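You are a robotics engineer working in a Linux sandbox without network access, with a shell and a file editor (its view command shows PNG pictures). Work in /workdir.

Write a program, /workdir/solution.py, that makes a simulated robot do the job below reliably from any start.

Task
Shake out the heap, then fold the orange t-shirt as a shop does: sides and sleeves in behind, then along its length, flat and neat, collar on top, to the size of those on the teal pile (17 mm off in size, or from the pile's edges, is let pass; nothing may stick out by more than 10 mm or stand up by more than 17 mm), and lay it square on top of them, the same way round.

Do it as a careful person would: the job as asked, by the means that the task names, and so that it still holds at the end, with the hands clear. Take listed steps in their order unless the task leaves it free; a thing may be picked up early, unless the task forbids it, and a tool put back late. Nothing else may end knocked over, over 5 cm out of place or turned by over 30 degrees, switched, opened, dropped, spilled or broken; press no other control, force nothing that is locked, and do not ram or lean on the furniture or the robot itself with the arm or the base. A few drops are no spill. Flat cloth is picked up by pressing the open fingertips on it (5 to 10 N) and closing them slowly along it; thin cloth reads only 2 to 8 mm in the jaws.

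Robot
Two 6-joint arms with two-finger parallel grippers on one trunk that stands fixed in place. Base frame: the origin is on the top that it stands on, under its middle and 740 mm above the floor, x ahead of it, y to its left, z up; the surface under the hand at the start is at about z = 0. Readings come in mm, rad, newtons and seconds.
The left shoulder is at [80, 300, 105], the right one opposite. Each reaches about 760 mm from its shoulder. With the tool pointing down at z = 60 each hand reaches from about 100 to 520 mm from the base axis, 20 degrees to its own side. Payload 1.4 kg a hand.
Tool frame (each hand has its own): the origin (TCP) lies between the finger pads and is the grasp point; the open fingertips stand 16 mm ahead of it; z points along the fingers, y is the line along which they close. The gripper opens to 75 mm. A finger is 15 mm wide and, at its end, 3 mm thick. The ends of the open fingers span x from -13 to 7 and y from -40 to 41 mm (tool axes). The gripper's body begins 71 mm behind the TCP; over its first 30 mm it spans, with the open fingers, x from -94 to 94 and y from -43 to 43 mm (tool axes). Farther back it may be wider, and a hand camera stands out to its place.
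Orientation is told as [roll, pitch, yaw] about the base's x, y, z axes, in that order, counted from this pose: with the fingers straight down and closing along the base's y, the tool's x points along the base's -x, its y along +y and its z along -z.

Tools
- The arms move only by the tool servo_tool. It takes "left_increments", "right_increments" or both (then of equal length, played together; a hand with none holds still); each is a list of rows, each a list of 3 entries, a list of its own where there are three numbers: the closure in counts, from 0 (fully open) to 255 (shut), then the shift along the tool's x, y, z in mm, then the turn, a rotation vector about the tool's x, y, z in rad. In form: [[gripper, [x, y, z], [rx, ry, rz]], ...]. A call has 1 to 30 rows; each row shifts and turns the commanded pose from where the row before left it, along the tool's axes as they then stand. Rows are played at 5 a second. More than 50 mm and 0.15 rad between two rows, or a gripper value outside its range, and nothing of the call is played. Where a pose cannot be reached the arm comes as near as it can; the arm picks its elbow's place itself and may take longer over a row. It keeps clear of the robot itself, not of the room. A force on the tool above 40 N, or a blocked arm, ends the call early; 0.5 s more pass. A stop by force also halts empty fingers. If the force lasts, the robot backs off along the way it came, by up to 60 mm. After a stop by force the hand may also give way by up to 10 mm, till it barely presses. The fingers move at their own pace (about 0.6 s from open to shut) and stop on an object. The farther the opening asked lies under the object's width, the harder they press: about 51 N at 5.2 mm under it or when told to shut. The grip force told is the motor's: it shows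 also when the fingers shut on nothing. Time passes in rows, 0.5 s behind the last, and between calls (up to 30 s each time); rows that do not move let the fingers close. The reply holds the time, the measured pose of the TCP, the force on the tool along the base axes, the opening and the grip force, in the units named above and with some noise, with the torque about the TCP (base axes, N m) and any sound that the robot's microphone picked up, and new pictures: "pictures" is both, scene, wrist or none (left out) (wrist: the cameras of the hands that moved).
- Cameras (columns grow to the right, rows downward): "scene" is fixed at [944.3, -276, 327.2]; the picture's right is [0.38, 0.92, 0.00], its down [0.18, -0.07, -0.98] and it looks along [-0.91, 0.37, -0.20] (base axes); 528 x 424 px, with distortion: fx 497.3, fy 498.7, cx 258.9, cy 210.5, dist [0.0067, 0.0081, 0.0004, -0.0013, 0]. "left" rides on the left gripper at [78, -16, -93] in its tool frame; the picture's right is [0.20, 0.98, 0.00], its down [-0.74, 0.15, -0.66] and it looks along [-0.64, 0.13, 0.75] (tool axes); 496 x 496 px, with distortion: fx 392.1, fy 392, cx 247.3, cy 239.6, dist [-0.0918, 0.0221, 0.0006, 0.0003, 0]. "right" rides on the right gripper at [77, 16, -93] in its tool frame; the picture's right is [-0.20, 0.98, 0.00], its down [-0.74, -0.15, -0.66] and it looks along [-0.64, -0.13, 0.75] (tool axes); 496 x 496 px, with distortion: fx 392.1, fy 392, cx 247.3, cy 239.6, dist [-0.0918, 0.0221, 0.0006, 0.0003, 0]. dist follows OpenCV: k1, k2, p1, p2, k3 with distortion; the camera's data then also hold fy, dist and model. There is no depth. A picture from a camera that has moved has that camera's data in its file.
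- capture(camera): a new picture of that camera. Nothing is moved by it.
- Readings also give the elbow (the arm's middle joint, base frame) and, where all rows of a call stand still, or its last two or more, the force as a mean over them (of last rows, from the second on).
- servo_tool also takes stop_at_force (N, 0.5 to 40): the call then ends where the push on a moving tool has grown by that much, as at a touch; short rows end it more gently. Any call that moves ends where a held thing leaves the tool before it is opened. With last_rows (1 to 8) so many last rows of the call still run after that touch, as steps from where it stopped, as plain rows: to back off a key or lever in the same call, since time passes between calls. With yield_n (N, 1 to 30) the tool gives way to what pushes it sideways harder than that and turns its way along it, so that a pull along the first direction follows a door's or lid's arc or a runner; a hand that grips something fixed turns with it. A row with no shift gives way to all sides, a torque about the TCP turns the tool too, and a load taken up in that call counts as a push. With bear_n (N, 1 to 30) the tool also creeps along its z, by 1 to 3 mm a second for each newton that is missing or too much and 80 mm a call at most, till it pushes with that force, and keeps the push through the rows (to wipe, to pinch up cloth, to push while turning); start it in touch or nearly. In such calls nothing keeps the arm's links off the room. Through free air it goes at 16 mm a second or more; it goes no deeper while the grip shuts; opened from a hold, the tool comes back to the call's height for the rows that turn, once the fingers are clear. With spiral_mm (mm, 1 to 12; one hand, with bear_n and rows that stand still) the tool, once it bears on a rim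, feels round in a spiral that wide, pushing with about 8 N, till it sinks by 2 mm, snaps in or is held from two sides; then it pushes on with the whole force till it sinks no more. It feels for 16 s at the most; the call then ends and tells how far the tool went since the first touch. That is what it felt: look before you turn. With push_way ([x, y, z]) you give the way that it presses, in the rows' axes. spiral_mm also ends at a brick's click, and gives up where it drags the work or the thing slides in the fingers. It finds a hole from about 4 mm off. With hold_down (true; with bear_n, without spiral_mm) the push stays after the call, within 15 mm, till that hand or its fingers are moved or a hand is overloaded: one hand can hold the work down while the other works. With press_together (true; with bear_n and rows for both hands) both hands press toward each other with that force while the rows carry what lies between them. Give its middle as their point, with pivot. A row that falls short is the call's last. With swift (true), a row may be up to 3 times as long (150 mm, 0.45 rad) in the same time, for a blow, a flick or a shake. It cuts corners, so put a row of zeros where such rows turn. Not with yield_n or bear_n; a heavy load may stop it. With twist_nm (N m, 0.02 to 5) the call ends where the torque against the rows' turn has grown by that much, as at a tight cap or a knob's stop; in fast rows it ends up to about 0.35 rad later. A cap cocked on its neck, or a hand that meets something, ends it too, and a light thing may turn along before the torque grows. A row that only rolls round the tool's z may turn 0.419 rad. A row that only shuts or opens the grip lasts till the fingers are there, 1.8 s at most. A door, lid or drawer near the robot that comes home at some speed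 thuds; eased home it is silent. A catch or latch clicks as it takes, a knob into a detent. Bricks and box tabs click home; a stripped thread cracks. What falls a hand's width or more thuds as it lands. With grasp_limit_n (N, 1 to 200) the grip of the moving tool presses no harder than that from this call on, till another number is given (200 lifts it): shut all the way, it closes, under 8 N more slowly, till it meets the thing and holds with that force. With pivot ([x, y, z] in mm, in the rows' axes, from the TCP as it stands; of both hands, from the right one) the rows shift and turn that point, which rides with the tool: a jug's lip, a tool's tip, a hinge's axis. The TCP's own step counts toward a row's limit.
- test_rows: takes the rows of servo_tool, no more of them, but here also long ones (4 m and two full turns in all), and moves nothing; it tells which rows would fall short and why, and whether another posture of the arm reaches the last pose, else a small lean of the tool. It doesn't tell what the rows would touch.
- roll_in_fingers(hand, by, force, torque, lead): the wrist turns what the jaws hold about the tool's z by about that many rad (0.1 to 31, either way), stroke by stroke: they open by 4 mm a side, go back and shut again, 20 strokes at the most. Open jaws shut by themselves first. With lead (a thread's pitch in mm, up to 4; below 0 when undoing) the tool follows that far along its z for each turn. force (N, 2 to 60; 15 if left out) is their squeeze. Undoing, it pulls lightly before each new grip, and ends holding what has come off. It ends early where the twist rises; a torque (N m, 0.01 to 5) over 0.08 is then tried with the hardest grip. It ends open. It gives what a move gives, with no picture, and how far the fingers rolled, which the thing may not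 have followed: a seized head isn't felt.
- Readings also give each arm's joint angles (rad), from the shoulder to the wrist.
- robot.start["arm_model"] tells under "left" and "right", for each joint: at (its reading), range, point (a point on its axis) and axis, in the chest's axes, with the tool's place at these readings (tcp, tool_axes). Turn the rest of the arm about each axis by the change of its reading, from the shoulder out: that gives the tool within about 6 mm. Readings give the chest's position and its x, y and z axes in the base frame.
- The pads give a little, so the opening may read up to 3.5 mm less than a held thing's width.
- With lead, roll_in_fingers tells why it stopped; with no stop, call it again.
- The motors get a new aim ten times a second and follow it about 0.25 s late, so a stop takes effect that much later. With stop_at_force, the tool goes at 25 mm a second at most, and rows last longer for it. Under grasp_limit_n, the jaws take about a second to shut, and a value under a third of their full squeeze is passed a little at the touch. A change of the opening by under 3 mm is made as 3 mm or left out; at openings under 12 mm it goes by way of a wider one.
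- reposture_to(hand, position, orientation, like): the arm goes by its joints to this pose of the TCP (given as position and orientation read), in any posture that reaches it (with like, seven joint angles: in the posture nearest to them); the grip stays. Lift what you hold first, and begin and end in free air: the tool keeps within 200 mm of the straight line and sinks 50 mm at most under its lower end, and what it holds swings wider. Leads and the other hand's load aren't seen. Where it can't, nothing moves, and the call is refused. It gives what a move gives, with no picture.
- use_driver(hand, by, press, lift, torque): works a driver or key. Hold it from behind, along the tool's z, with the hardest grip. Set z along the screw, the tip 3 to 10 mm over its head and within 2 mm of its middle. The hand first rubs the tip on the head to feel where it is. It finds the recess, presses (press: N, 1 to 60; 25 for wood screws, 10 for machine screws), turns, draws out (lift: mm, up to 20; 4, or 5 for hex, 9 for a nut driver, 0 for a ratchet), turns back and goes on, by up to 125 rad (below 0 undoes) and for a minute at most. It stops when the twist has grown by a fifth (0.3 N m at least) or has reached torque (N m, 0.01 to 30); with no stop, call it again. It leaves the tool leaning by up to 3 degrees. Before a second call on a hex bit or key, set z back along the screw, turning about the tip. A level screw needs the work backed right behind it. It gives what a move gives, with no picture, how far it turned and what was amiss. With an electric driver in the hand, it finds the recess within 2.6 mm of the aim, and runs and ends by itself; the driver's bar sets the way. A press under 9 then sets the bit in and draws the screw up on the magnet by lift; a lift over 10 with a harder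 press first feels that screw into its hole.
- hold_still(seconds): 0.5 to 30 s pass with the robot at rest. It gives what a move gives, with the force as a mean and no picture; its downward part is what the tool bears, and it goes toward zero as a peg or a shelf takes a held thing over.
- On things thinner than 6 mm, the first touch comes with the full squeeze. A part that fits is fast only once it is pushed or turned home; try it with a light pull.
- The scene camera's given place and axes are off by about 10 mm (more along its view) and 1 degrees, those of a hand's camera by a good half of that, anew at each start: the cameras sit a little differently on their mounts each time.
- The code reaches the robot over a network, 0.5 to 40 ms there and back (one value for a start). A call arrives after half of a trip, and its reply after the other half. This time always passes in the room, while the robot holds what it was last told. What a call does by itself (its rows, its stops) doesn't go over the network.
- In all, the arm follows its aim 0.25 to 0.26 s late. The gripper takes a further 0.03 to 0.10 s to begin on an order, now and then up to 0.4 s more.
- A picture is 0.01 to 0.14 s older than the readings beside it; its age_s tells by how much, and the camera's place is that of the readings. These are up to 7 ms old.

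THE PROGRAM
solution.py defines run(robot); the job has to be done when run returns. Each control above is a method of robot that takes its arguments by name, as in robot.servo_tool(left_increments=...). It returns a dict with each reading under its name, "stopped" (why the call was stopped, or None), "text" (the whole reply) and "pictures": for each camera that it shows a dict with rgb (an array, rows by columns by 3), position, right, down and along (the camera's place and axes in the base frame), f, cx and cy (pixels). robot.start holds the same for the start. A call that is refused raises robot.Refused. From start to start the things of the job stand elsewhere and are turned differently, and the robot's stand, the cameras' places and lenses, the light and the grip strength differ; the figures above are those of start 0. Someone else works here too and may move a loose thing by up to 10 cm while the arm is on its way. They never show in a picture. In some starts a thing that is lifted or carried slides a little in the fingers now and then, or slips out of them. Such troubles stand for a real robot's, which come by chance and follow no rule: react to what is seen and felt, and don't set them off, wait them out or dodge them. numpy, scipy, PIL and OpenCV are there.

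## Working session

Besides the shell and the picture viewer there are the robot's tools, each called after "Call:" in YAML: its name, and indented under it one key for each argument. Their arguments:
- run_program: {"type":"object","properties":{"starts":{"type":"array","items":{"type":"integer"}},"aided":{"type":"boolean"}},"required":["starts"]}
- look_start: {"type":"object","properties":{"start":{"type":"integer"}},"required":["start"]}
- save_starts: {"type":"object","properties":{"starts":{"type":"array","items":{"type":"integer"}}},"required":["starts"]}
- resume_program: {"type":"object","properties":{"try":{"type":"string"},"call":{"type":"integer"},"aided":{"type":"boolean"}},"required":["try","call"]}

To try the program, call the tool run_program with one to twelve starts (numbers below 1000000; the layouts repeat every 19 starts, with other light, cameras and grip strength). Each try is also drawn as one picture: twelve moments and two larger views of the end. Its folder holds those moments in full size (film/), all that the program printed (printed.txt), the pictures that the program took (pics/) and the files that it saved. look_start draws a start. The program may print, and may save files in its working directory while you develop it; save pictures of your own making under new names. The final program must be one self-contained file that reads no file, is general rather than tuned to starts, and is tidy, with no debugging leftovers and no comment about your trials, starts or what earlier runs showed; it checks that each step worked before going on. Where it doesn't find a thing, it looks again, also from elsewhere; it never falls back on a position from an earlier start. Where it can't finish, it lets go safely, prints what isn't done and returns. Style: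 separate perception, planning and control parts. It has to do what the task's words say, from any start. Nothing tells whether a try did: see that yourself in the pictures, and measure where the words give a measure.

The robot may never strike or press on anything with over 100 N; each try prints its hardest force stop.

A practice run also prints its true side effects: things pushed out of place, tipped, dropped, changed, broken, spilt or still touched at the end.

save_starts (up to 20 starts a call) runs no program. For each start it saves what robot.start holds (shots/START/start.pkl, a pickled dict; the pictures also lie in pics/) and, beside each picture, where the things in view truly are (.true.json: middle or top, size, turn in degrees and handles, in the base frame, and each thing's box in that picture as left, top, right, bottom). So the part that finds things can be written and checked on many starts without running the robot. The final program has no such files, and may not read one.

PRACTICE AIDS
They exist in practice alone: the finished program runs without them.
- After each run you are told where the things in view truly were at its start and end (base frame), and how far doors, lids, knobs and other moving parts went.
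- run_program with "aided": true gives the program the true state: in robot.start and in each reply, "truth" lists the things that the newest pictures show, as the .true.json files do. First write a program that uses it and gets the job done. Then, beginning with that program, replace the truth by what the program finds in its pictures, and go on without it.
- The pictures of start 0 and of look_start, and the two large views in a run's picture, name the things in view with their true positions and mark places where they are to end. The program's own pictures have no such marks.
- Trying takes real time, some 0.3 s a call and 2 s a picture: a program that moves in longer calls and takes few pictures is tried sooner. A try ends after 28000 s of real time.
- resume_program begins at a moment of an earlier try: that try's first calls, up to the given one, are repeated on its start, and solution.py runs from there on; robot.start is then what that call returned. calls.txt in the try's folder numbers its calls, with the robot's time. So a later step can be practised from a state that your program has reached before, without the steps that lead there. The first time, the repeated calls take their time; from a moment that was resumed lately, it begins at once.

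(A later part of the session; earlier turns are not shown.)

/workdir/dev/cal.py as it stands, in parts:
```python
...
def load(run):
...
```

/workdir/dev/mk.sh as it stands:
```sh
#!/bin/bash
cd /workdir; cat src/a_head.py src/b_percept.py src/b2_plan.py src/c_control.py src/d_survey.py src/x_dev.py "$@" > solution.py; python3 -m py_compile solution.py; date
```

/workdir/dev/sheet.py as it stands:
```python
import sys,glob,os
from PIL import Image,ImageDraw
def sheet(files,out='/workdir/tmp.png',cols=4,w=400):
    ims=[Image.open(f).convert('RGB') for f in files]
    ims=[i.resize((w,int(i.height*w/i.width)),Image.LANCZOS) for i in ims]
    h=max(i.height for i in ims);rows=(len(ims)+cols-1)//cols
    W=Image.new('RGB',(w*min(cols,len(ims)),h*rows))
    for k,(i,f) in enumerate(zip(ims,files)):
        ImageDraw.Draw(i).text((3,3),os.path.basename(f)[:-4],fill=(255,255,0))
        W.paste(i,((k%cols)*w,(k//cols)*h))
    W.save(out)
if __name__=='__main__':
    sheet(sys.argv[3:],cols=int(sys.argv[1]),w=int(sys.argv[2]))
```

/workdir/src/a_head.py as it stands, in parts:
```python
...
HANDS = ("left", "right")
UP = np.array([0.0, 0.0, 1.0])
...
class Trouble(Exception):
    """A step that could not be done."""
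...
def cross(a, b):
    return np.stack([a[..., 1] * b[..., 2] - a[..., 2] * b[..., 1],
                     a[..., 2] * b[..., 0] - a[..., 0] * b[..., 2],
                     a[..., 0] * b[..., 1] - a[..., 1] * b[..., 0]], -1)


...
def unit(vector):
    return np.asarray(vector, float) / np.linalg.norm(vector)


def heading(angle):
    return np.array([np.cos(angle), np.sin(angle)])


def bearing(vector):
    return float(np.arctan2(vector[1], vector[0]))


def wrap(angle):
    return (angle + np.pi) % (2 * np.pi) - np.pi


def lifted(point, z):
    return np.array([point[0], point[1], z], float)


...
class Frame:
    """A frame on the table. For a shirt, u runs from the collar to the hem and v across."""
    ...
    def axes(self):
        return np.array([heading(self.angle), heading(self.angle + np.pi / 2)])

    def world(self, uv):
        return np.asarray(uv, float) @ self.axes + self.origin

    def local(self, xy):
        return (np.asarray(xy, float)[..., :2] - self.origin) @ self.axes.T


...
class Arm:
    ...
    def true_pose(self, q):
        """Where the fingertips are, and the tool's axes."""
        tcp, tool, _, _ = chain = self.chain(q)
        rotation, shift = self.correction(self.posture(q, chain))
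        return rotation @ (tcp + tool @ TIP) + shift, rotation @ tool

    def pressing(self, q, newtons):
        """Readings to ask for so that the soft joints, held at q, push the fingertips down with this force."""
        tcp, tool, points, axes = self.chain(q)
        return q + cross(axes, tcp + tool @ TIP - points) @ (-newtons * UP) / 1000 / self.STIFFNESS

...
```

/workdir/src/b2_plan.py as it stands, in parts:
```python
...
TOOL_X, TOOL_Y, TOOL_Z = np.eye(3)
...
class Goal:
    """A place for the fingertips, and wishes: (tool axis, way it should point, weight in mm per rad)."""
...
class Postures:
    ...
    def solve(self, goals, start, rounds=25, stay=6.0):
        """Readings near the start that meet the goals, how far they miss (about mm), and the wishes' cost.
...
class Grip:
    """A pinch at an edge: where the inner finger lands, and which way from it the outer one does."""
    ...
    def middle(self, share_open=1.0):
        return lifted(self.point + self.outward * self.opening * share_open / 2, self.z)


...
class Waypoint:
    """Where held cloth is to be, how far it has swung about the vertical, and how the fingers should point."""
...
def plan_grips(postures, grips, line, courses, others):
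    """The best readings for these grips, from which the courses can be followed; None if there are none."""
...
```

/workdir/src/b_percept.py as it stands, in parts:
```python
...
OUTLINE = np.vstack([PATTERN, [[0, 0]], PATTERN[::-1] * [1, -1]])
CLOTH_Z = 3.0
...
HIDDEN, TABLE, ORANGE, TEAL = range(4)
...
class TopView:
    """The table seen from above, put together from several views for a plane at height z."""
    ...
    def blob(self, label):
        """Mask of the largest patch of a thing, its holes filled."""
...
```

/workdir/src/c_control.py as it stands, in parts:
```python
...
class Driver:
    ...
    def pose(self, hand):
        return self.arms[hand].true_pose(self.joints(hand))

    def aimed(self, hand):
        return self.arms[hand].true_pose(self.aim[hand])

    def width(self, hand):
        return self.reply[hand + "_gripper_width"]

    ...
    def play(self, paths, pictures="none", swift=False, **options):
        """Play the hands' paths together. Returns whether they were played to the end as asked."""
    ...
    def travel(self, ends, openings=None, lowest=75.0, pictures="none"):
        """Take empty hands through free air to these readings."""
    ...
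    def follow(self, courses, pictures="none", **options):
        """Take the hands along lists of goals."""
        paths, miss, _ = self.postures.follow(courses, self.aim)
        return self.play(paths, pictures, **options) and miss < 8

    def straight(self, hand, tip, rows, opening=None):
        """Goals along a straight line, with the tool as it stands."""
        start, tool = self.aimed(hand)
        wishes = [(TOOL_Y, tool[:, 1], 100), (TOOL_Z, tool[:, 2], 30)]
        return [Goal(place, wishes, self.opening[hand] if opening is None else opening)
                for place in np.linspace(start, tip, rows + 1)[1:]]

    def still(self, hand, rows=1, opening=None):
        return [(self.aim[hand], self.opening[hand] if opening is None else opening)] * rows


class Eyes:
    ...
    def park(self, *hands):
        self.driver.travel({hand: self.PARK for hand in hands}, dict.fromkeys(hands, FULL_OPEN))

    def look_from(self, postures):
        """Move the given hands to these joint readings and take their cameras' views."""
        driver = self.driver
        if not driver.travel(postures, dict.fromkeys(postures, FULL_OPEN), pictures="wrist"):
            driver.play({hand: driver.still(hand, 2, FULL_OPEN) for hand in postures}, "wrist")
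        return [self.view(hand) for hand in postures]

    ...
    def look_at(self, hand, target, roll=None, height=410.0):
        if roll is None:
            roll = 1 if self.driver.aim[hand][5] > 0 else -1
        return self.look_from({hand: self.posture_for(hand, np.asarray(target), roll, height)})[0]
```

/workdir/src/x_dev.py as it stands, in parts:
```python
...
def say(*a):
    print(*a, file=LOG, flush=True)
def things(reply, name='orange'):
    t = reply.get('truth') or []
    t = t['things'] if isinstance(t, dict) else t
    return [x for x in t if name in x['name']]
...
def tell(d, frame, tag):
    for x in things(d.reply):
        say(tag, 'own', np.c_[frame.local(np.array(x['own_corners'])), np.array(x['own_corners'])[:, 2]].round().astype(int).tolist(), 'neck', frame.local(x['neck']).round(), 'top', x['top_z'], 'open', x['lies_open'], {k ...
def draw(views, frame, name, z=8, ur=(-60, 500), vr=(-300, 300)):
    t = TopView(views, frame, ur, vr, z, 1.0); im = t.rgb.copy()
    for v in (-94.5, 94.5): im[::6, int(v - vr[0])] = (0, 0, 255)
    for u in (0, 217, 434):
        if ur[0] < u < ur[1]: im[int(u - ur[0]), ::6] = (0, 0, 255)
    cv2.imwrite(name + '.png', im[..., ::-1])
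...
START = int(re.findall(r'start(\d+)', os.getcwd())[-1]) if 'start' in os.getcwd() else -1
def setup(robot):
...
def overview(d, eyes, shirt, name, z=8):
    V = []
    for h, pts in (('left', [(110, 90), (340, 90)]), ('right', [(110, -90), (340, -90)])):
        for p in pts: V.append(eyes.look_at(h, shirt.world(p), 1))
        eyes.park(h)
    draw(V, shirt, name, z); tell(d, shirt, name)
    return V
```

View /workdir/tmp.png

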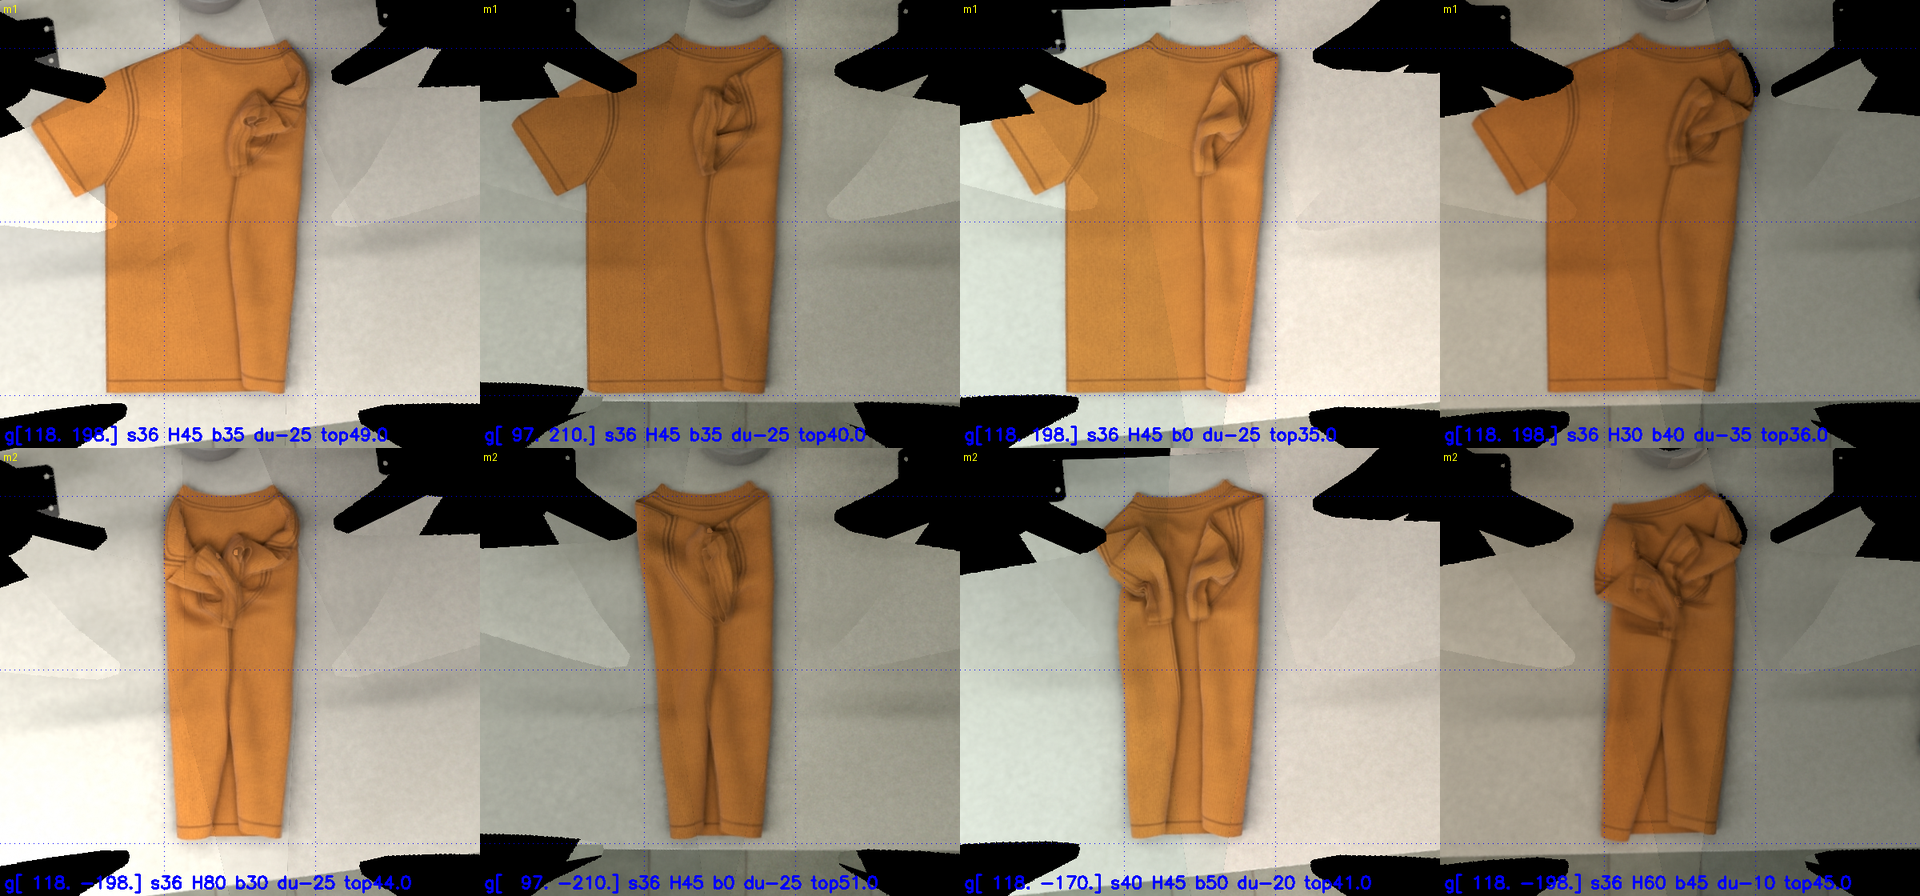

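```bash
cd /workdir; cat >> src/b_percept.py <<'EOF'

def find_part(views, frame, anchor, radius, search, swing, z=CLOTH_Z, cell=2.0):
    """The frame in which the pattern round the anchor fits what shows near there, and the share that agrees."""
    around = Frame(frame.world(anchor), frame.angle)
    half, wide = int(radius / cell), int(search / cell)
    span = (-(half + wide) * cell, (half + wide + 0.5) * cell)
    top = TopView(views, around, span, span, z, cell)
    seen = np.float32(top.labels == ORANGE) - np.float32(np.isin(top.labels, (TABLE, TEAL)))
    offsets = top.uv[wide:-wide, wide:-wide]
    away = np.linalg.norm(top.uv[half:-half, half:-half], axis=2) / search
    best = -np.inf, frame, 0.0
    for angle in np.linspace(-swing, swing, 2 * int(swing / 0.04) + 1):
        corners = Frame(np.zeros(2), angle).world(OUTLINE - anchor) / cell + half
        inside = np.zeros(offsets.shape[:2], np.uint8)
        cv2.fillPoly(inside, [np.int32(np.round(corners[:, ::-1] * 16))], 1, shift=4)
        depth = cell * (cv2.distanceTransform(inside, cv2.DIST_L2, 3) + cv2.distanceTransform(1 - inside, cv2.DIST_L2, 3))
        shape = np.float32((2.0 * inside - 1) * np.exp(-depth / 12) * (np.linalg.norm(offsets, axis=2) < radius))
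        agree = cv2.matchTemplate(seen, shape, cv2.TM_CCORR)
        known = cv2.matchTemplate(np.abs(seen), np.abs(shape), cv2.TM_CCORR)
        score = (agree / np.abs(shape).sum() - 4 * (known - agree) / np.abs(shape).sum()
                 - 0.04 * away ** 2 - 0.02 * (angle / swing) ** 2)
        row, column = np.unravel_index(score.argmax(), score.shape)
        if score[row, column] > best[0]:
            turned = Frame(np.zeros(2), frame.angle + angle)
            place = around.world(top.uv[row + half, column + half]) - turned.world(anchor)
            best = score[row, column], Frame(place, turned.angle), agree[row, column] / np.abs(shape).sum()
    return best[1:]
EOF
cat > dev/prim2.py <<'EOF'
LINE = 94.5
def hover(d, eyes, h, g, q, z=55):
    tool = d.arms[h].true_pose(q[h])[1]
    wishes = [(TOOL_Y, unit(tool[:, 1] * [1, 1, 0]), 200), (TOOL_Z, tool[:, 2], 30)]
    above, _, _ = d.postures.solve({h: Goal(g.middle() + z * UP, wishes)}, {**d.aim, **q})
    return eyes.look_from({h: above[h]})[0]
def pinch(d, grips, q, force=7., rows=6):
    P = d.postures
    tools = {h: d.arms[h].true_pose(q[h])[1] for h in grips}
    wishes = {h: [(TOOL_Y, unit(tools[h][:, 1] * [1, 1, 0]), 200), (TOOL_Z, tools[h][:, 2], 30)] for h in grips}
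    ok = d.follow({h: [Goal(g.middle() + z * UP, wishes[h], g.opening) for z in (50, 35, 14)] for h, g in grips.items()})
    fix = {h: 0.7 * (g.middle() - d.pose(h)[0]) * [1, 1, 0] for h, g in grips.items()}
    shares = np.r_[1, np.linspace(1, 0, rows + 1)[1:], 0]
    paths, miss, _ = P.follow({h: [Goal(g.middle(s) + fix[h], wishes[h], g.opening * s) for s in shares] for h, g in grips.items()}, d.aim)
    press = {h: [(d.arms[h].pressing(x, force), w) for x, w in paths[h]] for h in grips}
    ok &= d.play({h: paths[h][:1] + press[h][:1] * 2 for h in grips}, 'wrist')
    landed = {}
    for h, g in grips.items():
        tip, tool = d.pose(h)
        landed[h] = tip[:2] - g.outward * d.width(h) / 2
        e = landed[h] - g.point
        say('   landed', h, 'out', round(e @ g.outward, 1), 'side', round(cross(lifted(g.outward, 0), lifted(e, 0))[2], 1), 'tipz', round(tip[2], 1), 'level', round(tool[2, 1], 3))
    ok &= d.play({h: press[h][1:] for h in grips}, 'wrist')
    shift = {h: d.pose(h)[0][:2] - landed[h] for h in grips}
    say('   shift', shift, 'miss', miss, ok, [d.width(h) for h in grips])
    return landed, shift
def arc(start, end, H, swing, toward, lean, k, z0=4, z1=14, bulge=np.zeros(2)):
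    out = []
    for s in np.linspace(0, 1, k + 1)[1:]:
        t = np.pi * s; a = (1 - np.cos(t)) / 2
        out.append(Waypoint(lifted(start + a * (end - start) + bulge * np.sin(t), z0 + (z1 - z0) * s + H * np.sin(t)), swing * a, lifted(np.tan(lean * s) * toward, -1)))
    return out
def carrying(tool, line, course):
    held = tool.T @ lifted(line, 0)
    return [Goal(w.tip, [(held, lifted(heading(bearing(line) + w.swing), 0), 40), (TOOL_Z, unit(w.pointing), 20)]) for w in course]
def fold_part(d, eyes, shirt, sg, h, name, g, n, anchor, radius, span=36, H=45, lean=.7, du=0., dv=0., bulge=0., back=(30, 15), look=True, z1=14):
    m = np.array([1, sg]); g, n, anchor = np.array(g, float) * m, unit(n) * m, np.array(anchor, float) * m
    part = shirt
    if look:
        V = [eyes.look_at(h, shirt.world(anchor - [0, 30 * sg]), 1)]
        part, agree = find_part(V, shirt, anchor, radius, 70, .7); draw(V, shirt, name + '_before')
        say(name, 'part', shirt.local(part.world(anchor)) - anchor, round(part.angle - shirt.angle, 2), round(agree, 2))
    line = n if abs(n[0]) > abs(n[1]) else np.array([n[1], -n[0]])
    def plan(part, uv, start, k):
        end = shirt.world([uv[0] + du, sg * (2 * LINE + 10 + dv) - uv[1]])
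        swing = wrap(bearing((line * [1, -1]) @ shirt.axes) - bearing(line @ part.axes))
        return arc(start, end, H, swing, sg * ((n * [-1, 1] * sg if abs(n[1]) > .7 else [0, 1]) @ shirt.axes), lean, k, z1=z1, bulge=bulge * shirt.axes[0])
    def grip(part):
        G = Grip(part.world(g), n @ part.axes, span)
        cost, q = plan_grips(d.postures, {h: G}, line @ part.axes, {h: plan(part, g, G.point, 5)}, d.aim)
        say(name, 'plan cost', cost)
        if q is None: raise Trouble('no plan')
        return G, q
    G, q = grip(part)
    v = hover(d, eyes, h, G, q)
    near, agree = find_part([v], part, anchor, radius, 14, .12, cell=1.0)
    say(name, 'near', part.local(near.world(anchor)) - anchor, round(near.angle - part.angle, 2), round(agree, 2))
    if agree > .2:
        part = near; G = Grip(part.world(g), n @ part.axes, span)
    landed, shift = pinch(d, {h: G}, q); tell(d, shirt, name + ' pinched'); w = d.width(h)
    course = plan(part, part.local(landed[h]), d.pose(h)[0][:2], 14)
    C = carrying(d.pose(h)[1], line @ part.axes, course)
    d.follow({h: C[:7]}, 'wrist'); tell(d, shirt, name + ' top')
    d.follow({h: C[7:]}, 'wrist'); tell(d, shirt, name + ' over'); w = (w, d.width(h))
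    d.play({h: d.still(h, 2, 26)})
    away = -unit(np.array(course[-1].pointing)[:2]) if lean else -sg * shirt.axes[1]
    p = d.aimed(h)[0] + lifted(back[0] * away, back[1])
    d.follow({h: d.straight(h, p, 3) + d.straight(h, p + 45 * UP, 1)}, 'wrist'); tell(d, shirt, name + ' left')
    return w
def label(name, txt):
    im = cv2.imread(name + '.png')
    for k, t in enumerate(txt.split('|')): cv2.putText(im, t, (5, 500 + 25 * k), 0, 0.7, (255, 0, 0), 2)
    cv2.imwrite(name + '.png', im)
def widths(V, frame, z=8, us=(20, 60, 120, 200, 280, 350, 420)):
    t = TopView(V, frame, (-60, 500), (-300, 300), z, 2.0); b = t.blob(ORANGE)
    return [(int(t.v[b[int((u + 60) / 2)]].min()), int(t.v[b[int((u + 60) / 2)]].max())) if b[int((u + 60) / 2)].any() else None for u in us]
EOF
cat > dev/e10.py <<'EOF'
def run(robot):
    d, eyes, shirt = setup(robot)
    HV = dict(g=(421, 124), n=(0, 1), anchor=(425, 155), radius=60)
    HU = dict(g=(392, 153), n=(1, 0), anchor=(425, 155), radius=60)
    SC = dict(g=(100, 208), n=(.54, .84), anchor=(125, 225), radius=75)
    SM = dict(g=(118, 197), n=(.54, .84), anchor=(125, 225), radius=75)
    SA = dict(g=(106, 241), n=(.84, -.54), anchor=(125, 225), radius=75)
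    plan = {2: [[HV, SC], [SM, HV]], 5: [[HU, SC], [SC, HU]], 12: [[SC, HV], [HV, SC]], 21: [[SC, HU], [HU, SM]],
            24: [[HV, SA], [SA, HV]], 4: [[SA, HU], [HU, SM]], 13: [[HV, SM], [SM, HU]], 17: [[SM, HV], [HU, SA]]}[START]
    for sg, steps in zip((1, -1), plan):
        h, name, W = HANDS[sg < 0], 'm%d' % (1 + (sg < 0)), []
        for k, s in enumerate(steps):
            sleeve = s['radius'] > 70
            try:
                W.append(fold_part(d, eyes, shirt, sg, h, name + 'ab'[k], **s, H=(75 if k == 0 else 55) if sleeve else 35, du=8 * (sleeve and k == 0), look=k > 0 or sg < 0))
            except Trouble as e:
                say('TROUBLE', e)
        eyes.park(h)
        V = overview(d, eyes, shirt, name); x = things(d.reply)[0]
        txt = ' '.join(f"{s['g']}{s['n']}" for s in steps) + f"|{W} top{x['top_z']}"
        say('RESULT', START, name, txt, [k[sg > 0] for k in widths(V, shirt)]); label(name, txt)
EOF
dev/mk.sh dev/prim2.py dev/e10.py
```

```text
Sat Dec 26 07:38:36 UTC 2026
```

Call:
run_program:
  starts: [2,5,12,21,24,4,13,17]
  aided: true

```text
start 2: the program ran to its end; ended at 98 s after 50 calls; force stops 0; side effects: none; picture: runs/013_start2/film.png
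truly, at the start (base frame, mm): orange t-shirt middle [288.0, -26.0, 2.0], its own corners (two of the hem, then the upper outer ends) [[514.0, 147.0, 2.0], [524.0, -186.0, 2.0], [181.0, -282.0, 3.0], [166.0, 223.0, 3.0]], the middle of its top edge [85.0, -32.0, 2.0], 100% lying open; folded teal t-shirt middle [337.0, 416.0, 31.0], turned 76.0 degrees; folded teal t-shirt middle [328.0, 416.0, 10.0], turned 73.0 degrees
truly, at the end (base frame, mm): orange t-shirt middle [295.0, -31.0, 8.0], its own corners (two of the hem, then the upper outer ends) [[520.0, 29.0, 7.0], [517.0, -104.0, 27.0], [179.0, -16.0, 35.0], [168.0, -70.0, 15.0]], the middle of its top edge [97.0, -36.0, 2.0], 52% lying open; folded teal t-shirt middle [337.0, 416.0, 31.0], turned 76.0 degrees; folded teal t-shirt middle [328.0, 416.0, 10.0], turned 73.0 degrees

start 5: the program ran to its end; ended at 95 s after 50 calls; force stops 0; side effects: none; picture: runs/013_start5/film.png
truly, at the start (base frame, mm): orange t-shirt middle [277.0, 8.0, 2.0], its own corners (two of the hem, then the upper outer ends) [[502.0, 183.0, 2.0], [514.0, -150.0, 2.0], [171.0, -249.0, 3.0], [153.0, 256.0, 3.0]], the middle of its top edge [74.0, 0.0, 2.0], 100% lying open; folded teal t-shirt middle [352.0, 366.0, 31.0], turned 92.0 degrees; folded teal t-shirt middle [342.0, 361.0, 10.0], turned 90.0 degrees
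truly, at the end (base frame, mm): orange t-shirt middle [287.0, 4.0, 9.0], its own corners (two of the hem, then the upper outer ends) [[491.0, 39.0, 25.0], [481.0, -38.0, 20.0], [181.0, 27.0, 27.0], [152.0, -26.0, 11.0]], the middle of its top edge [91.0, 7.0, 2.0], 51% lying open; folded teal t-shirt middle [352.0, 366.0, 31.0], turned 92.0 degrees; folded teal t-shirt middle [342.0, 361.0, 10.0], turned 90.0 degrees

start 12: the program ran to its end; ended at 96 s after 50 calls; force stops 0; side effects: none; picture: runs/013_start12/film.png
truly, at the start (base frame, mm): orange t-shirt middle [294.0, -8.0, 2.0], its own corners (two of the hem, then the upper outer ends) [[543.0, 131.0, 2.0], [505.0, -200.0, 2.0], [152.0, -246.0, 3.0], [208.0, 255.0, 3.0]], the middle of its top edge [92.0, 14.0, 2.0], 100% lying open; folded teal t-shirt middle [400.0, 511.0, 31.0], turned 73.0 degrees; folded teal t-shirt middle [390.0, 510.0, 10.0], turned 71.0 degrees
truly, at the end (base frame, mm): orange t-shirt middle [306.0, -5.0, 8.0], its own corners (two of the hem, then the upper outer ends) [[544.0, 59.0, 9.0], [466.0, -160.0, 5.0], [153.0, 22.0, 18.0], [206.0, -36.0, 16.0]], the middle of its top edge [114.0, 13.0, 2.0], 56% lying open; folded teal t-shirt middle [400.0, 511.0, 31.0], turned 73.0 degrees; folded teal t-shirt middle [390.0, 510.0, 10.0], turned 71.0 degrees

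start 21: the program ran to its end; ended at 90 s after 50 calls; force stops 0; side effects: none; picture: runs/013_start21/film.png
truly, at the start (base frame, mm): orange t-shirt middle [288.0, -26.0, 2.0], its own corners (two of the hem, then the upper outer ends) [[514.0, 147.0, 2.0], [524.0, -186.0, 2.0], [181.0, -282.0, 3.0], [166.0, 223.0, 3.0]], the middle of its top edge [85.0, -32.0, 2.0], 100% lying open; folded teal t-shirt middle [337.0, 416.0, 31.0], turned 76.0 degrees; folded teal t-shirt middle [328.0, 416.0, 10.0], turned 73.0 degrees
truly, at the end (base frame, mm): orange t-shirt middle [299.0, -20.0, 9.0], its own corners (two of the hem, then the upper outer ends) [[499.0, 16.0, 10.0], [446.0, 0.0, 18.0], [158.0, -11.0, 25.0], [200.0, -63.0, 12.0]], the middle of its top edge [105.0, -26.0, 2.0], 50% lying open; folded teal t-shirt middle [337.0, 416.0, 31.0], turned 76.0 degrees; folded teal t-shirt middle [328.0, 416.0, 10.0], turned 73.0 degrees

start 24: the program ran to its end; ended at 101 s after 50 calls; force stops 0; side effects: none; picture: runs/013_start24/film.png
truly, at the start (base frame, mm): orange t-shirt middle [277.0, 8.0, 2.0], its own corners (two of the hem, then the upper outer ends) [[502.0, 183.0, 2.0], [514.0, -150.0, 2.0], [171.0, -249.0, 3.0], [153.0, 256.0, 3.0]], the middle of its top edge [74.0, 0.0, 2.0], 100% lying open; folded teal t-shirt middle [352.0, 366.0, 31.0], turned 92.0 degrees; folded teal t-shirt middle [342.0, 361.0, 10.0], turned 90.0 degrees
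truly, at the end (base frame, mm): orange t-shirt middle [282.0, -1.0, 9.0], its own corners (two of the hem, then the upper outer ends) [[507.0, 31.0, 8.0], [506.0, -48.0, 6.0], [168.0, 58.0, 24.0], [169.0, -27.0, 9.0]], the middle of its top edge [81.0, -2.0, 2.0], 43% lying open; folded teal t-shirt middle [352.0, 366.0, 31.0], turned 92.0 degrees; folded teal t-shirt middle [342.0, 361.0, 10.0], turned 90.0 degrees

start 4: the program ran to its end; ended at 99 s after 50 calls; force stops 0; side effects: none; picture: runs/013_start4/film.png
truly, at the start (base frame, mm): orange t-shirt middle [291.0, -32.0, 2.0], its own corners (two of the hem, then the upper outer ends) [[520.0, 138.0, 2.0], [525.0, -195.0, 2.0], [180.0, -286.0, 3.0], [172.0, 218.0, 3.0]], the middle of its top edge [88.0, -35.0, 2.0], 100% lying open; folded teal t-shirt middle [257.0, 483.0, 31.0], turned 71.0 degrees; folded teal t-shirt middle [248.0, 481.0, 10.0], turned 69.0 degrees
truly, at the end (base frame, mm): orange t-shirt middle [302.0, -44.0, 9.0], its own corners (two of the hem, then the upper outer ends) [[505.0, 2.0, 5.0], [489.0, -80.0, 22.0], [169.0, -16.0, 27.0], [209.0, -77.0, 10.0]], the middle of its top edge [102.0, -45.0, 2.0], 46% lying open; folded teal t-shirt middle [257.0, 483.0, 31.0], turned 71.0 degrees; folded teal t-shirt middle [248.0, 481.0, 10.0], turned 69.0 degrees

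start 13: the program ran to its end; ended at 96 s after 50 calls; force stops 0; side effects: none; picture: runs/013_start13/film.png
truly, at the start (base frame, mm): orange t-shirt middle [304.0, -64.0, 2.0], its own corners (two of the hem, then the upper outer ends) [[549.0, 81.0, 2.0], [520.0, -251.0, 2.0], [167.0, -306.0, 3.0], [212.0, 197.0, 3.0]], the middle of its top edge [102.0, -46.0, 2.0], 100% lying open; folded teal t-shirt middle [292.0, 377.0, 31.0], turned 78.0 degrees; folded teal t-shirt middle [282.0, 378.0, 10.0], turned 75.0 degrees
truly, at the end (base frame, mm): orange t-shirt middle [313.0, -67.0, 8.0], its own corners (two of the hem, then the upper outer ends) [[535.0, -64.0, 15.0], [508.0, -92.0, 21.0], [203.0, -53.0, 38.0], [182.0, -82.0, 14.0]], the middle of its top edge [115.0, -54.0, 2.0], 51% lying open; folded teal t-shirt middle [292.0, 377.0, 31.0], turned 78.0 degrees; folded teal t-shirt middle [282.0, 378.0, 10.0], turned 75.0 degrees

start 17: the program ran to its end; ended at 99 s after 50 calls; force stops 0; side effects: none; picture: runs/013_start17/film.png
truly, at the start (base frame, mm): orange t-shirt middle [282.0, -1.0, 2.0], its own corners (two of the hem, then the upper outer ends) [[512.0, 167.0, 2.0], [515.0, -165.0, 2.0], [169.0, -254.0, 3.0], [165.0, 250.0, 3.0]], the middle of its top edge [79.0, -3.0, 2.0], 100% lying open; folded teal t-shirt middle [344.0, 417.0, 31.0], turned 72.0 degrees; folded teal t-shirt middle [335.0, 415.0, 10.0], turned 69.0 degrees
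truly, at the end (base frame, mm): orange t-shirt middle [290.0, 16.0, 9.0], its own corners (two of the hem, then the upper outer ends) [[523.0, 83.0, 6.0], [434.0, 17.0, 16.0], [175.0, 35.0, 21.0], [179.0, 6.0, 11.0]], the middle of its top edge [93.0, -3.0, 2.0], 48% lying open; folded teal t-shirt middle [344.0, 417.0, 31.0], turned 72.0 degrees; folded teal t-shirt middle [335.0, 415.0, 10.0], turned 69.0 degrees
```

```bash
cd /workdir; grep -h -E "RESULT|TROUBLE" runs/013_*/log.txt; python3 dev/sheet.py 4 450 runs/013_start{2,5,12,21,24,4,13,17}/m1.png; cp tmp.png tmp1.png;  python3 dev/sheet.py 4 450 runs/013_start{2,5,12,21,24,4,13,17}/m2.png; grep -v '^  \[' runs/013_start5/log.txt | cut -c1-200
```

```text
RESULT 12 m1 (100, 208)(0.54, 0.84) (421, 124)(0, 1)|[(3.1, 3.1), (4.8, 2.4)] top29.0 [88, 92, 96, 102, 106, 104, 98]
RESULT 12 m2 (421, 124)(0, 1) (100, 208)(0.54, 0.84)|[(4.4, 4.2), (4.9, 2.9)] top34.0 [-66, -104, -92, -76, -82, -112, -76]
RESULT 13 m1 (421, 124)(0, 1) (118, 197)(0.54, 0.84)|[(3.0, 3.0), (2.9, 2.9)] top26.0 [96, 100, 98, 94, 94, 94, 94]
RESULT 13 m2 (118, 197)(0.54, 0.84) (392, 153)(1, 0)|[(3.1, 3.0), (7.0, 6.7)] top45.0 [-88, -96, -96, -96, -94, -90, -58]
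RESULT 17 m1 (118, 197)(0.54, 0.84) (421, 124)(0, 1)|[(3.0, 2.6), (6.6, 6.3)] top32.0 [90, 96, 104, 106, 112, 116, 126]
RESULT 17 m2 (392, 153)(1, 0) (106, 241)(0.84, -0.54)|[(3.0, 3.0), (2.6, 2.6)] top43.0 [-66, -66, -66, -66, -68, -64, -50]
RESULT 2 m1 (421, 124)(0, 1) (100, 208)(0.54, 0.84)|[(3.1, 3.1), (3.1, 3.1)] top30.0 [94, 92, 90, 88, 90, 90, 94]
RESULT 2 m2 (118, 197)(0.54, 0.84) (421, 124)(0, 1)|[(2.7, 2.7), (3.1, 3.1)] top38.0 [-94, -96, -96, -94, -94, -94, -84]
RESULT 21 m1 (100, 208)(0.54, 0.84) (392, 153)(1, 0)|[(3.8, 3.7), (3.5, 3.4)] top34.0 [98, 102, 106, 106, 102, 84, 68]
RESULT 21 m2 (392, 153)(1, 0) (118, 197)(0.54, 0.84)|[(4.8, 4.6), (4.2, 4.0)] top34.0 [-70, -98, -92, -84, -76, -64, -46]
RESULT 24 m1 (421, 124)(0, 1) (106, 241)(0.84, -0.54)|[(3.2, 3.2), (2.9, 2.8)] top38.0 [66, 68, 68, 74, 78, 76, 76]
RESULT 24 m2 (106, 241)(0.84, -0.54) (421, 124)(0, 1)|[(2.8, 2.8), (3.6, 3.6)] top34.0 [-62, -62, -68, -82, -88, -94, -94]
RESULT 4 m1 (106, 241)(0.84, -0.54) (392, 153)(1, 0)|[(4.1, 2.6), (1.7, 1.7)] top38.0 [58, 66, 74, 82, 90, 86, 80]
RESULT 4 m2 (392, 153)(1, 0) (118, 197)(0.54, 0.84)|[(2.9, 2.6), (4.3, 4.1)] top38.0 [-90, -104, -96, -90, -84, -76, -56]
RESULT 5 m1 (392, 153)(1, 0) (100, 208)(0.54, 0.84)|[(4.6, 2.7), (4.4, 4.2)] top38.0 [86, 108, 102, 92, 86, 82, 68]
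RESULT 5 m2 (100, 208)(0.54, 0.84) (392, 153)(1, 0)|[(4.6, 2.9), (4.8, 4.6)] top38.0 [-76, -86, -96, -104, -102, -82, -62]
m1a plan cost 11.429639841365862
m1a near [-1. -2.] 0.0 0.99
   landed left out -3.2 side 2.5 tipz 0.1 level 0.009
   shift {'left': array([13.4, -0.4])} miss 0.005603465224733434 True [4.6]
m1a pinched own [[415, 165, 1], [441, -165, 2], [92, -245, 2], [108, 260, 2]] neck [12. 10.] top 16.0 open 1.0 {}
m1a top own [[406, 114, 44], [441, -166, 2], [92, -245, 2], [113, 258, 2]] neck [12. 10.] top 59.0 open 0.99 {}
m1a over own [[402, 58, 17], [441, -167, 2], [92, -245, 2], [134, 246, 2]] neck [13. 11.] top 30.0 open 0.93 {}
m1a left own [[411, 53, 18], [441, -166, 2], [92, -245, 2], [134, 246, 2]] neck [13. 11.] top 34.0 open 0.93 {}
m1b part [ 42. -12.] -0.21 0.93
m1b plan cost 9.534708810527059
m1b near [-1.  0.] 0.0 0.94
   landed left out -0.1 side -2.2 tipz 2.7 level -0.004
   shift {'left': array([5. , 4.7])} miss 0.041540652029870964 True [4.4]
m1b pinched own [[411, 53, 19], [441, -167, 2], [89, -242, 2], [125, 232, 9]] neck [18. 15.] top 35.0 open 0.91 {}
m1b top own [[411, 50, 24], [441, -167, 2], [89, -242, 2], [90, 104, 70]] neck [18. 15.] top 82.0 open 0.83 {}
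m1b over own [[417, 25, 25], [441, -167, 2], [89, -242, 2], [77, -22, 21]] neck [17. 15.] top 38.0 open 0.77 {}
m1b left own [[417, 25, 25], [441, -167, 2], [89, -242, 2], [76, -22, 18]] neck [17. 15.] top 38.0 open 0.77 {}
m1 own [[417, 25, 25], [441, -167, 2], [89, -242, 2], [76, -22, 18]] neck [17. 15.] top 38.0 open 0.77 {}
RESULT 5 m1 (392, 153)(1, 0) (100, 208)(0.54, 0.84)|[(4.6, 2.7), (4.4, 4.2)] top38.0 [86, 108, 102, 92, 86, 82, 68]
m2a part [ 2. 10.] -0.04 0.7
m2a plan cost 14.967128443092939
m2a near [0. 0.] 0.0 0.95
   landed right out -0.1 side 4.5 tipz 3.8 level 0.002
   shift {'right': array([ 3.2, -7.2])} miss 0.007165094335302966 True [4.6]
m2a pinched own [[417, 24, 25], [442, -169, 2], [85, -227, 10], [78, -30, 17]] neck [17.  4.] top 38.0 open 0.75 {}
m2a top own [[416, 19, 25], [432, -172, 12], [80, -110, 87], [78, -30, 17]] neck [17.  4.] top 96.0 open 0.62 {}
m2a over own [[416, 19, 25], [405, -167, 3], [86, 16, 20], [77, -31, 11]] neck [17.  4.] top 38.0 open 0.55 {}
m2a left own [[416, 19, 25], [406, -168, 3], [89, 20, 24], [76, -31, 11]] neck [17.  4.] top 38.0 open 0.55 {}
m2b part [-22.   2.] -0.49 0.95
m2b plan cost 14.87291915972793
m2b near [-2. -0.] 0.0 0.94
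   landed right out 0.5 side 2.1 tipz 1.3 level 0.003
   shift {'right': array([11.7, -6. ])} miss 0.011863918371065341 True [4.8]
m2b pinched own [[417, 19, 25], [390, -159, 2], [108, 21, 27], [77, -31, 11]] neck [17.  4.] top 38.0 open 0.56 {}
m2b top own [[417, 20, 25], [392, -111, 32], [108, 21, 27], [77, -31, 11]] neck [17.  4.] top 53.0 open 0.53 {}
m2b over own [[418, 22, 25], [401, -66, 14], [107, 21, 27], [77, -31, 11]] neck [17.  4.] top 38.0 open 0.51 {}
m2b left own [[418, 22, 25], [405, -54, 20], [107, 21, 27], [77, -31, 11]] neck [17.  4.] top 38.0 open 0.51 {}
m2 own [[418, 22, 25], [405, -54, 20], [107, 21, 27], [77, -31, 11]] neck [17.  4.] top 38.0 open 0.51 {}
RESULT 5 m2 (100, 208)(0.54, 0.84) (392, 153)(1, 0)|[(4.6, 2.9), (4.8, 4.6)] top38.0 [-76, -86, -96, -104, -102, -82, -62]
```

View /workdir/tmp1.png

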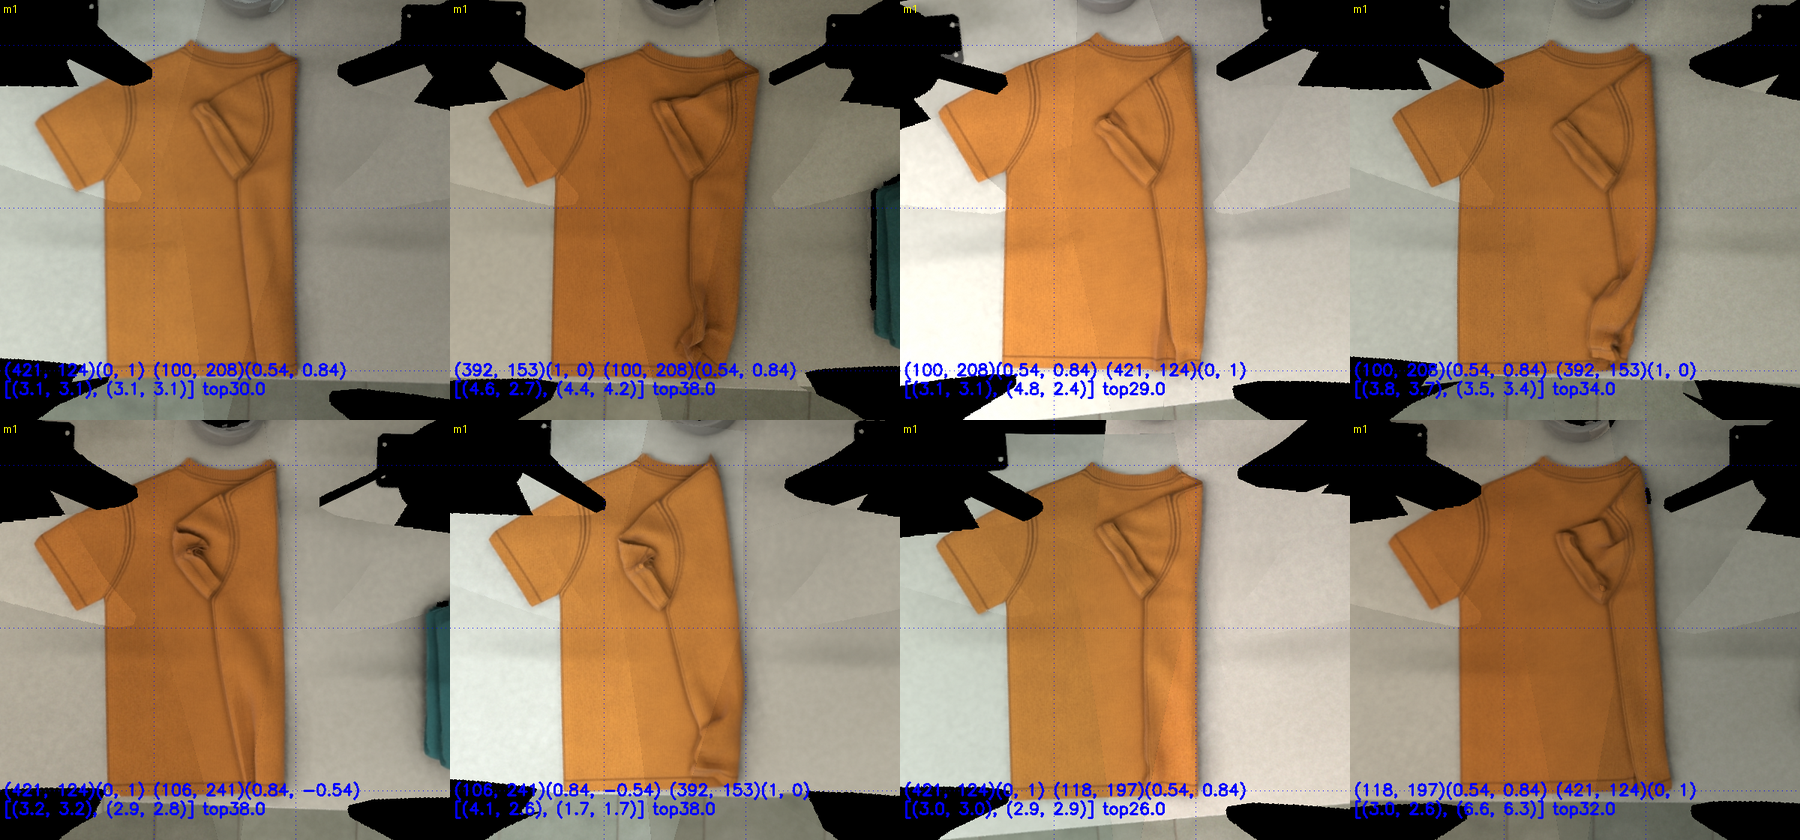

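View /workdir/tmp.png

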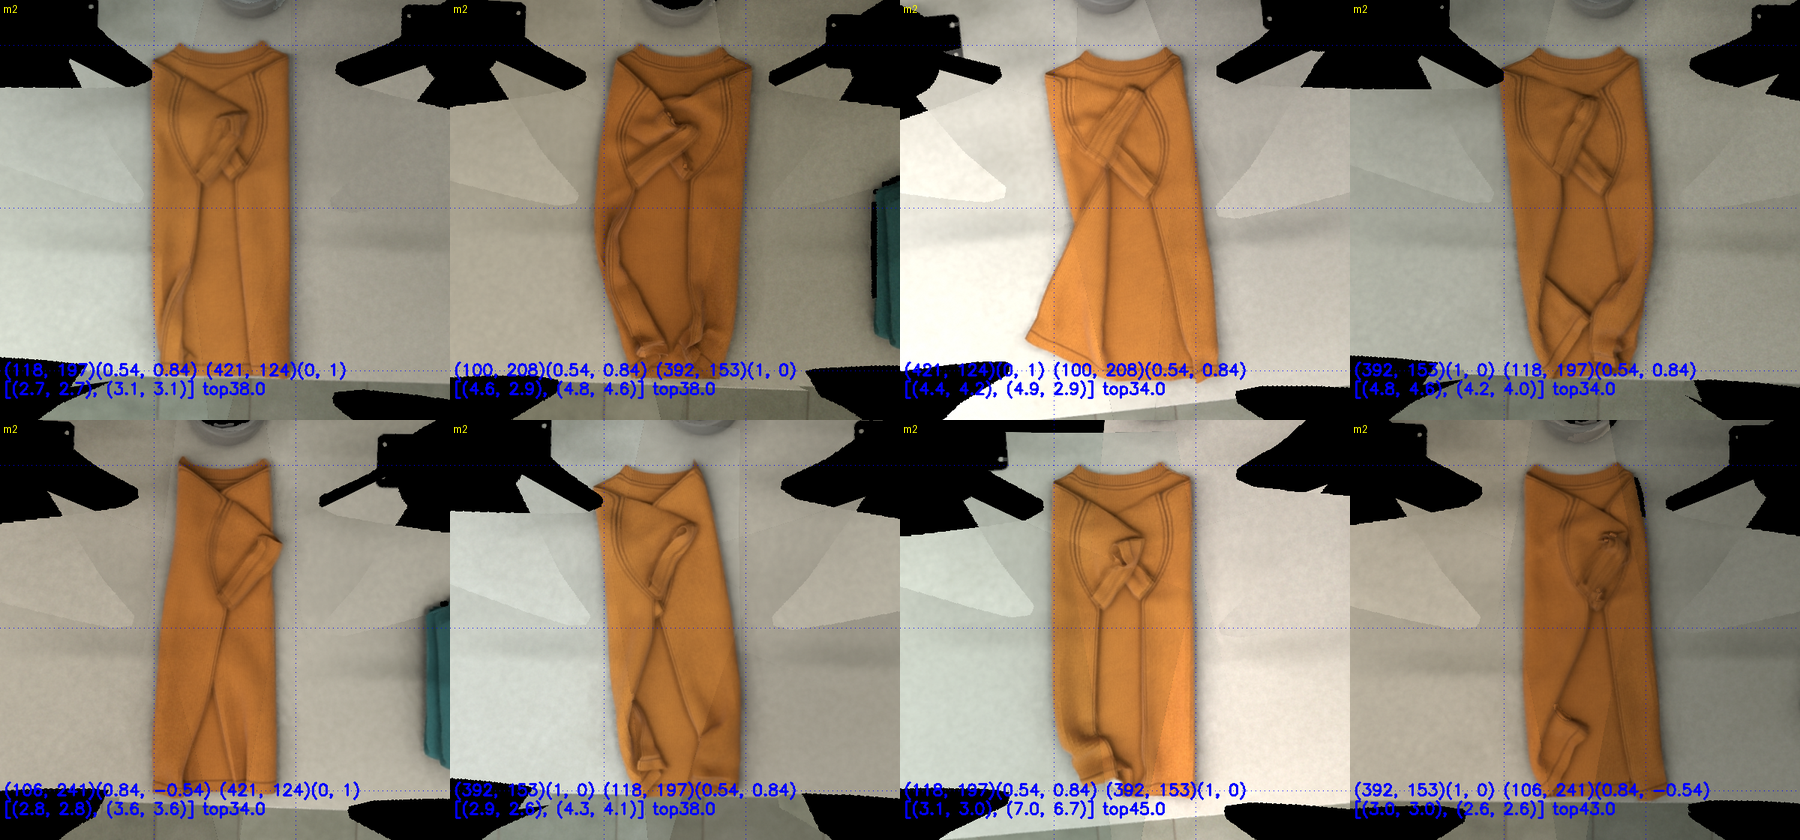

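```bash
cd /workdir; cat > dev/e11.py <<'EOF'
def measure(V, frame, z=10):
    t = TopView(V, frame, (-100, 520), (-250, 250), z, 2.0); b = t.blob(ORANGE)
    rows = np.nonzero(b.sum(1) > 25)[0]; rows = rows[len(rows) // 8: -len(rows) // 8]
    mid = np.array([t.v[b[r]][[0, -1]].mean() for r in rows]); k, c = np.polyfit(t.u[rows], mid, 1)
    f = Frame(frame.world([0, c]), frame.angle + np.arctan(k)); p = f.local(frame.world(t.uv[b]))
    u0, u1 = np.percentile(p[:, 0], [.1, 99.5]); w = np.median(b[rows].sum(1)) * 2
    return Frame(f.world([u0, 0]), f.angle), u1 - u0, w
def pile_truth(d):
    x = max(things(d.robot.capture(camera='scene'), 'teal') or things(d.robot.start, 'teal'), key=lambda x: x['centre'][2])
    a = np.radians(x['yaw_deg'] - 90)
    return Frame(np.array(x['centre'][:2]) - 114.5 * heading(a), a)
def grab(d, eyes, grips, line, courses, force=7.):
    cost, q = plan_grips(d.postures, grips, line, courses, d.aim); say('plan cost', cost)
    if q is None: raise Trouble('no plan')
    above = {}
    for h, g in grips.items():
        tool = d.arms[h].true_pose(q[h])[1]
        above[h] = Goal(g.middle() + 65 * UP, [(TOOL_Y, unit(tool[:, 1] * [1, 1, 0]), 200), (TOOL_Z, tool[:, 2], 30)])
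    a, _, _ = d.postures.solve(above, {**d.aim, **q})
    d.travel({h: a[h] for h in grips}, {h: g.opening for h, g in grips.items()})
    return pinch(d, grips, q, force)
def hem_up(d, eyes, f, L, jobs, H=130, lean=.5):
    grips = {h: Grip(f.world([L - 7 - 38, v]), f.axes[0], 38, 4) for h, v in jobs.items()}
    def course(h, uv, start, k): return arc(start, f.world([2 * 229 - 15 - uv[0], uv[1]]), H, 0, f.axes[0], lean, k, z0=6, z1=30)
    landed, shift = grab(d, eyes, grips, f.axes[1], {h: course(h, f.local(g.point), g.point, 5) for h, g in grips.items()})
    tell(d, f, 'hem pinched')
    C = {h: carrying(d.pose(h)[1], f.axes[1], course(h, f.local(landed[h]), d.pose(h)[0][:2], 20)) for h in jobs}
    d.follow({h: c[:10] for h, c in C.items()}, 'both'); tell(d, f, 'hem top')
    d.follow({h: c[10:] for h, c in C.items()}, 'both'); tell(d, f, 'hem over')
    d.play({h: d.still(h, 2, 28) for h in jobs})
    d.follow({h: d.straight(h, d.aimed(h)[0] + lifted(-25 * f.axes[0], 20), 3) + d.straight(h, d.aimed(h)[0] + lifted(-25 * f.axes[0], 70), 1) for h in jobs}, 'both')
    eyes.park(*jobs)
def run(robot):
    d, eyes, shirt = setup(robot)
    V = overview(d, eyes, shirt, 'strip'); f, L, W = measure(V, shirt); say('strip', shirt.local(f.origin), f.angle - shirt.angle, L, W)
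    say(things(d.robot.capture(camera='scene'), ''))
    hem_up(d, eyes, f, L, {2: {'right': 0}, 13: {'left': 52, 'right': -45}, 24: {'left': 0}}[START])
    V = overview(d, eyes, f, 'packet', 15); f, L, W = measure(V, f, 15); say('packet', f.origin, f.angle, L, W)
    pile = pile_truth(d); h = 'left'; H = {2: 110, 13: 250, 24: 250}[START]
    g = Grip(f.world([L / 2, -W / 2 + 8 + 42]), -f.axes[1], 42, 8)
    def course(start, k):
        a = lifted(f.world([L / 2, W / 2]), H); b = lifted(pile.world([114, -94]), H); c = lifted(pile.world([114, 94 - 50]), 42 + 25); sw = wrap(pile.angle - f.angle); s = lifted(start, 10)
        out = [Waypoint(np.r_[s[:2] + (a - s)[:2] * (1 - np.cos(t)), 10 + (H - 10) * np.sin(t)]) for t in np.linspace(0, np.pi / 2, k + 1)[1:]]
        out += [Waypoint(a + (b - a) * t, sw * t) for t in np.linspace(0, 1, k + 1)[1:]]
        out += [Waypoint(np.r_[b[:2] + (c - b)[:2] * np.sin(t), c[2] + (H - c[2]) * np.cos(t)], sw, lifted(-.5 * t * pile.axes[1], -1)) for t in np.linspace(0, np.pi / 2, k + 1)[1:]]
        return out
    grab(d, eyes, {h: g}, f.axes[0], {h: course(g.point, 2)}, 8); tell(d, f, 'side pinched')
    C = carrying(d.pose(h)[1], f.axes[0], course(d.pose(h)[0][:2], 12))
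    for k in range(6): d.follow({h: C[6 * k:6 * k + 6]}, 'both'); tell(d, pile, 'carry%d' % k)
    d.play({h: d.still(h, 2, 40)})
    p = d.aimed(h)[0] + lifted(25 * pile.axes[1], 20)
    d.follow({h: d.straight(h, p, 3) + d.straight(h, p + 60 * UP, 1)}, 'both')
    V = [eyes.look_at(h, pile.world([114, 0]), 1)]; draw(V, pile, 'end', 55); tell(d, pile, 'end')
EOF
python3 - <<'EOF'
import json,glob
j=json.load(open(glob.glob('/workdir/shots/2/pics/*scene.true.json')[0])); print(j)
EOF
dev/mk.sh dev/prim2.py dev/e11.py
```

```text
{'time_s': 0.0, 'things': [{'name': 'orange t-shirt', 'centre': [288.0, -26.0, 2.0], 'corners': [[524.0, -186.0, 2.0], [514.0, 147.0, 2.0], [166.0, 223.0, 3.0], [181.0, -282.0, 3.0]], 'top_z': 8.0, 'own_corners': [[514.0, 147.0, 2.0], [524.0, -186.0, 2.0], [181.0, -282.0, 3.0], [166.0, 223.0, 3.0]], 'lies_open': 1.0, 'neck': [85.0, -32.0, 2.0], 'box': [86, 248, 386, 416]}, {'name': 'folded teal t-shirt', 'centre': [337.0, 416.0, 31.0], 'size': [189.0, 229.0, 21.0], 'yaw': 76.0, 'tilt': 0, 'foot_top_z': [21.0, 42.0], 'box': [465, 283, 529, 370]}, {'name': 'folded teal t-shirt', 'centre': [328.0, 416.0, 10.0], 'size': [189.0, 229.0, 21.0], 'yaw': 73.0, 'tilt': 0, 'foot_top_z': [-2.0, 22.0], 'box': [460, 291, 529, 382]}]}
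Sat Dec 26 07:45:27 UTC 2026
```

```bash
cd /workdir; sed -i "s/x\['yaw_deg'\]/x['yaw']/" dev/e11.py; dev/mk.sh dev/prim2.py dev/e11.py
```

```text
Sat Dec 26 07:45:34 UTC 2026
```

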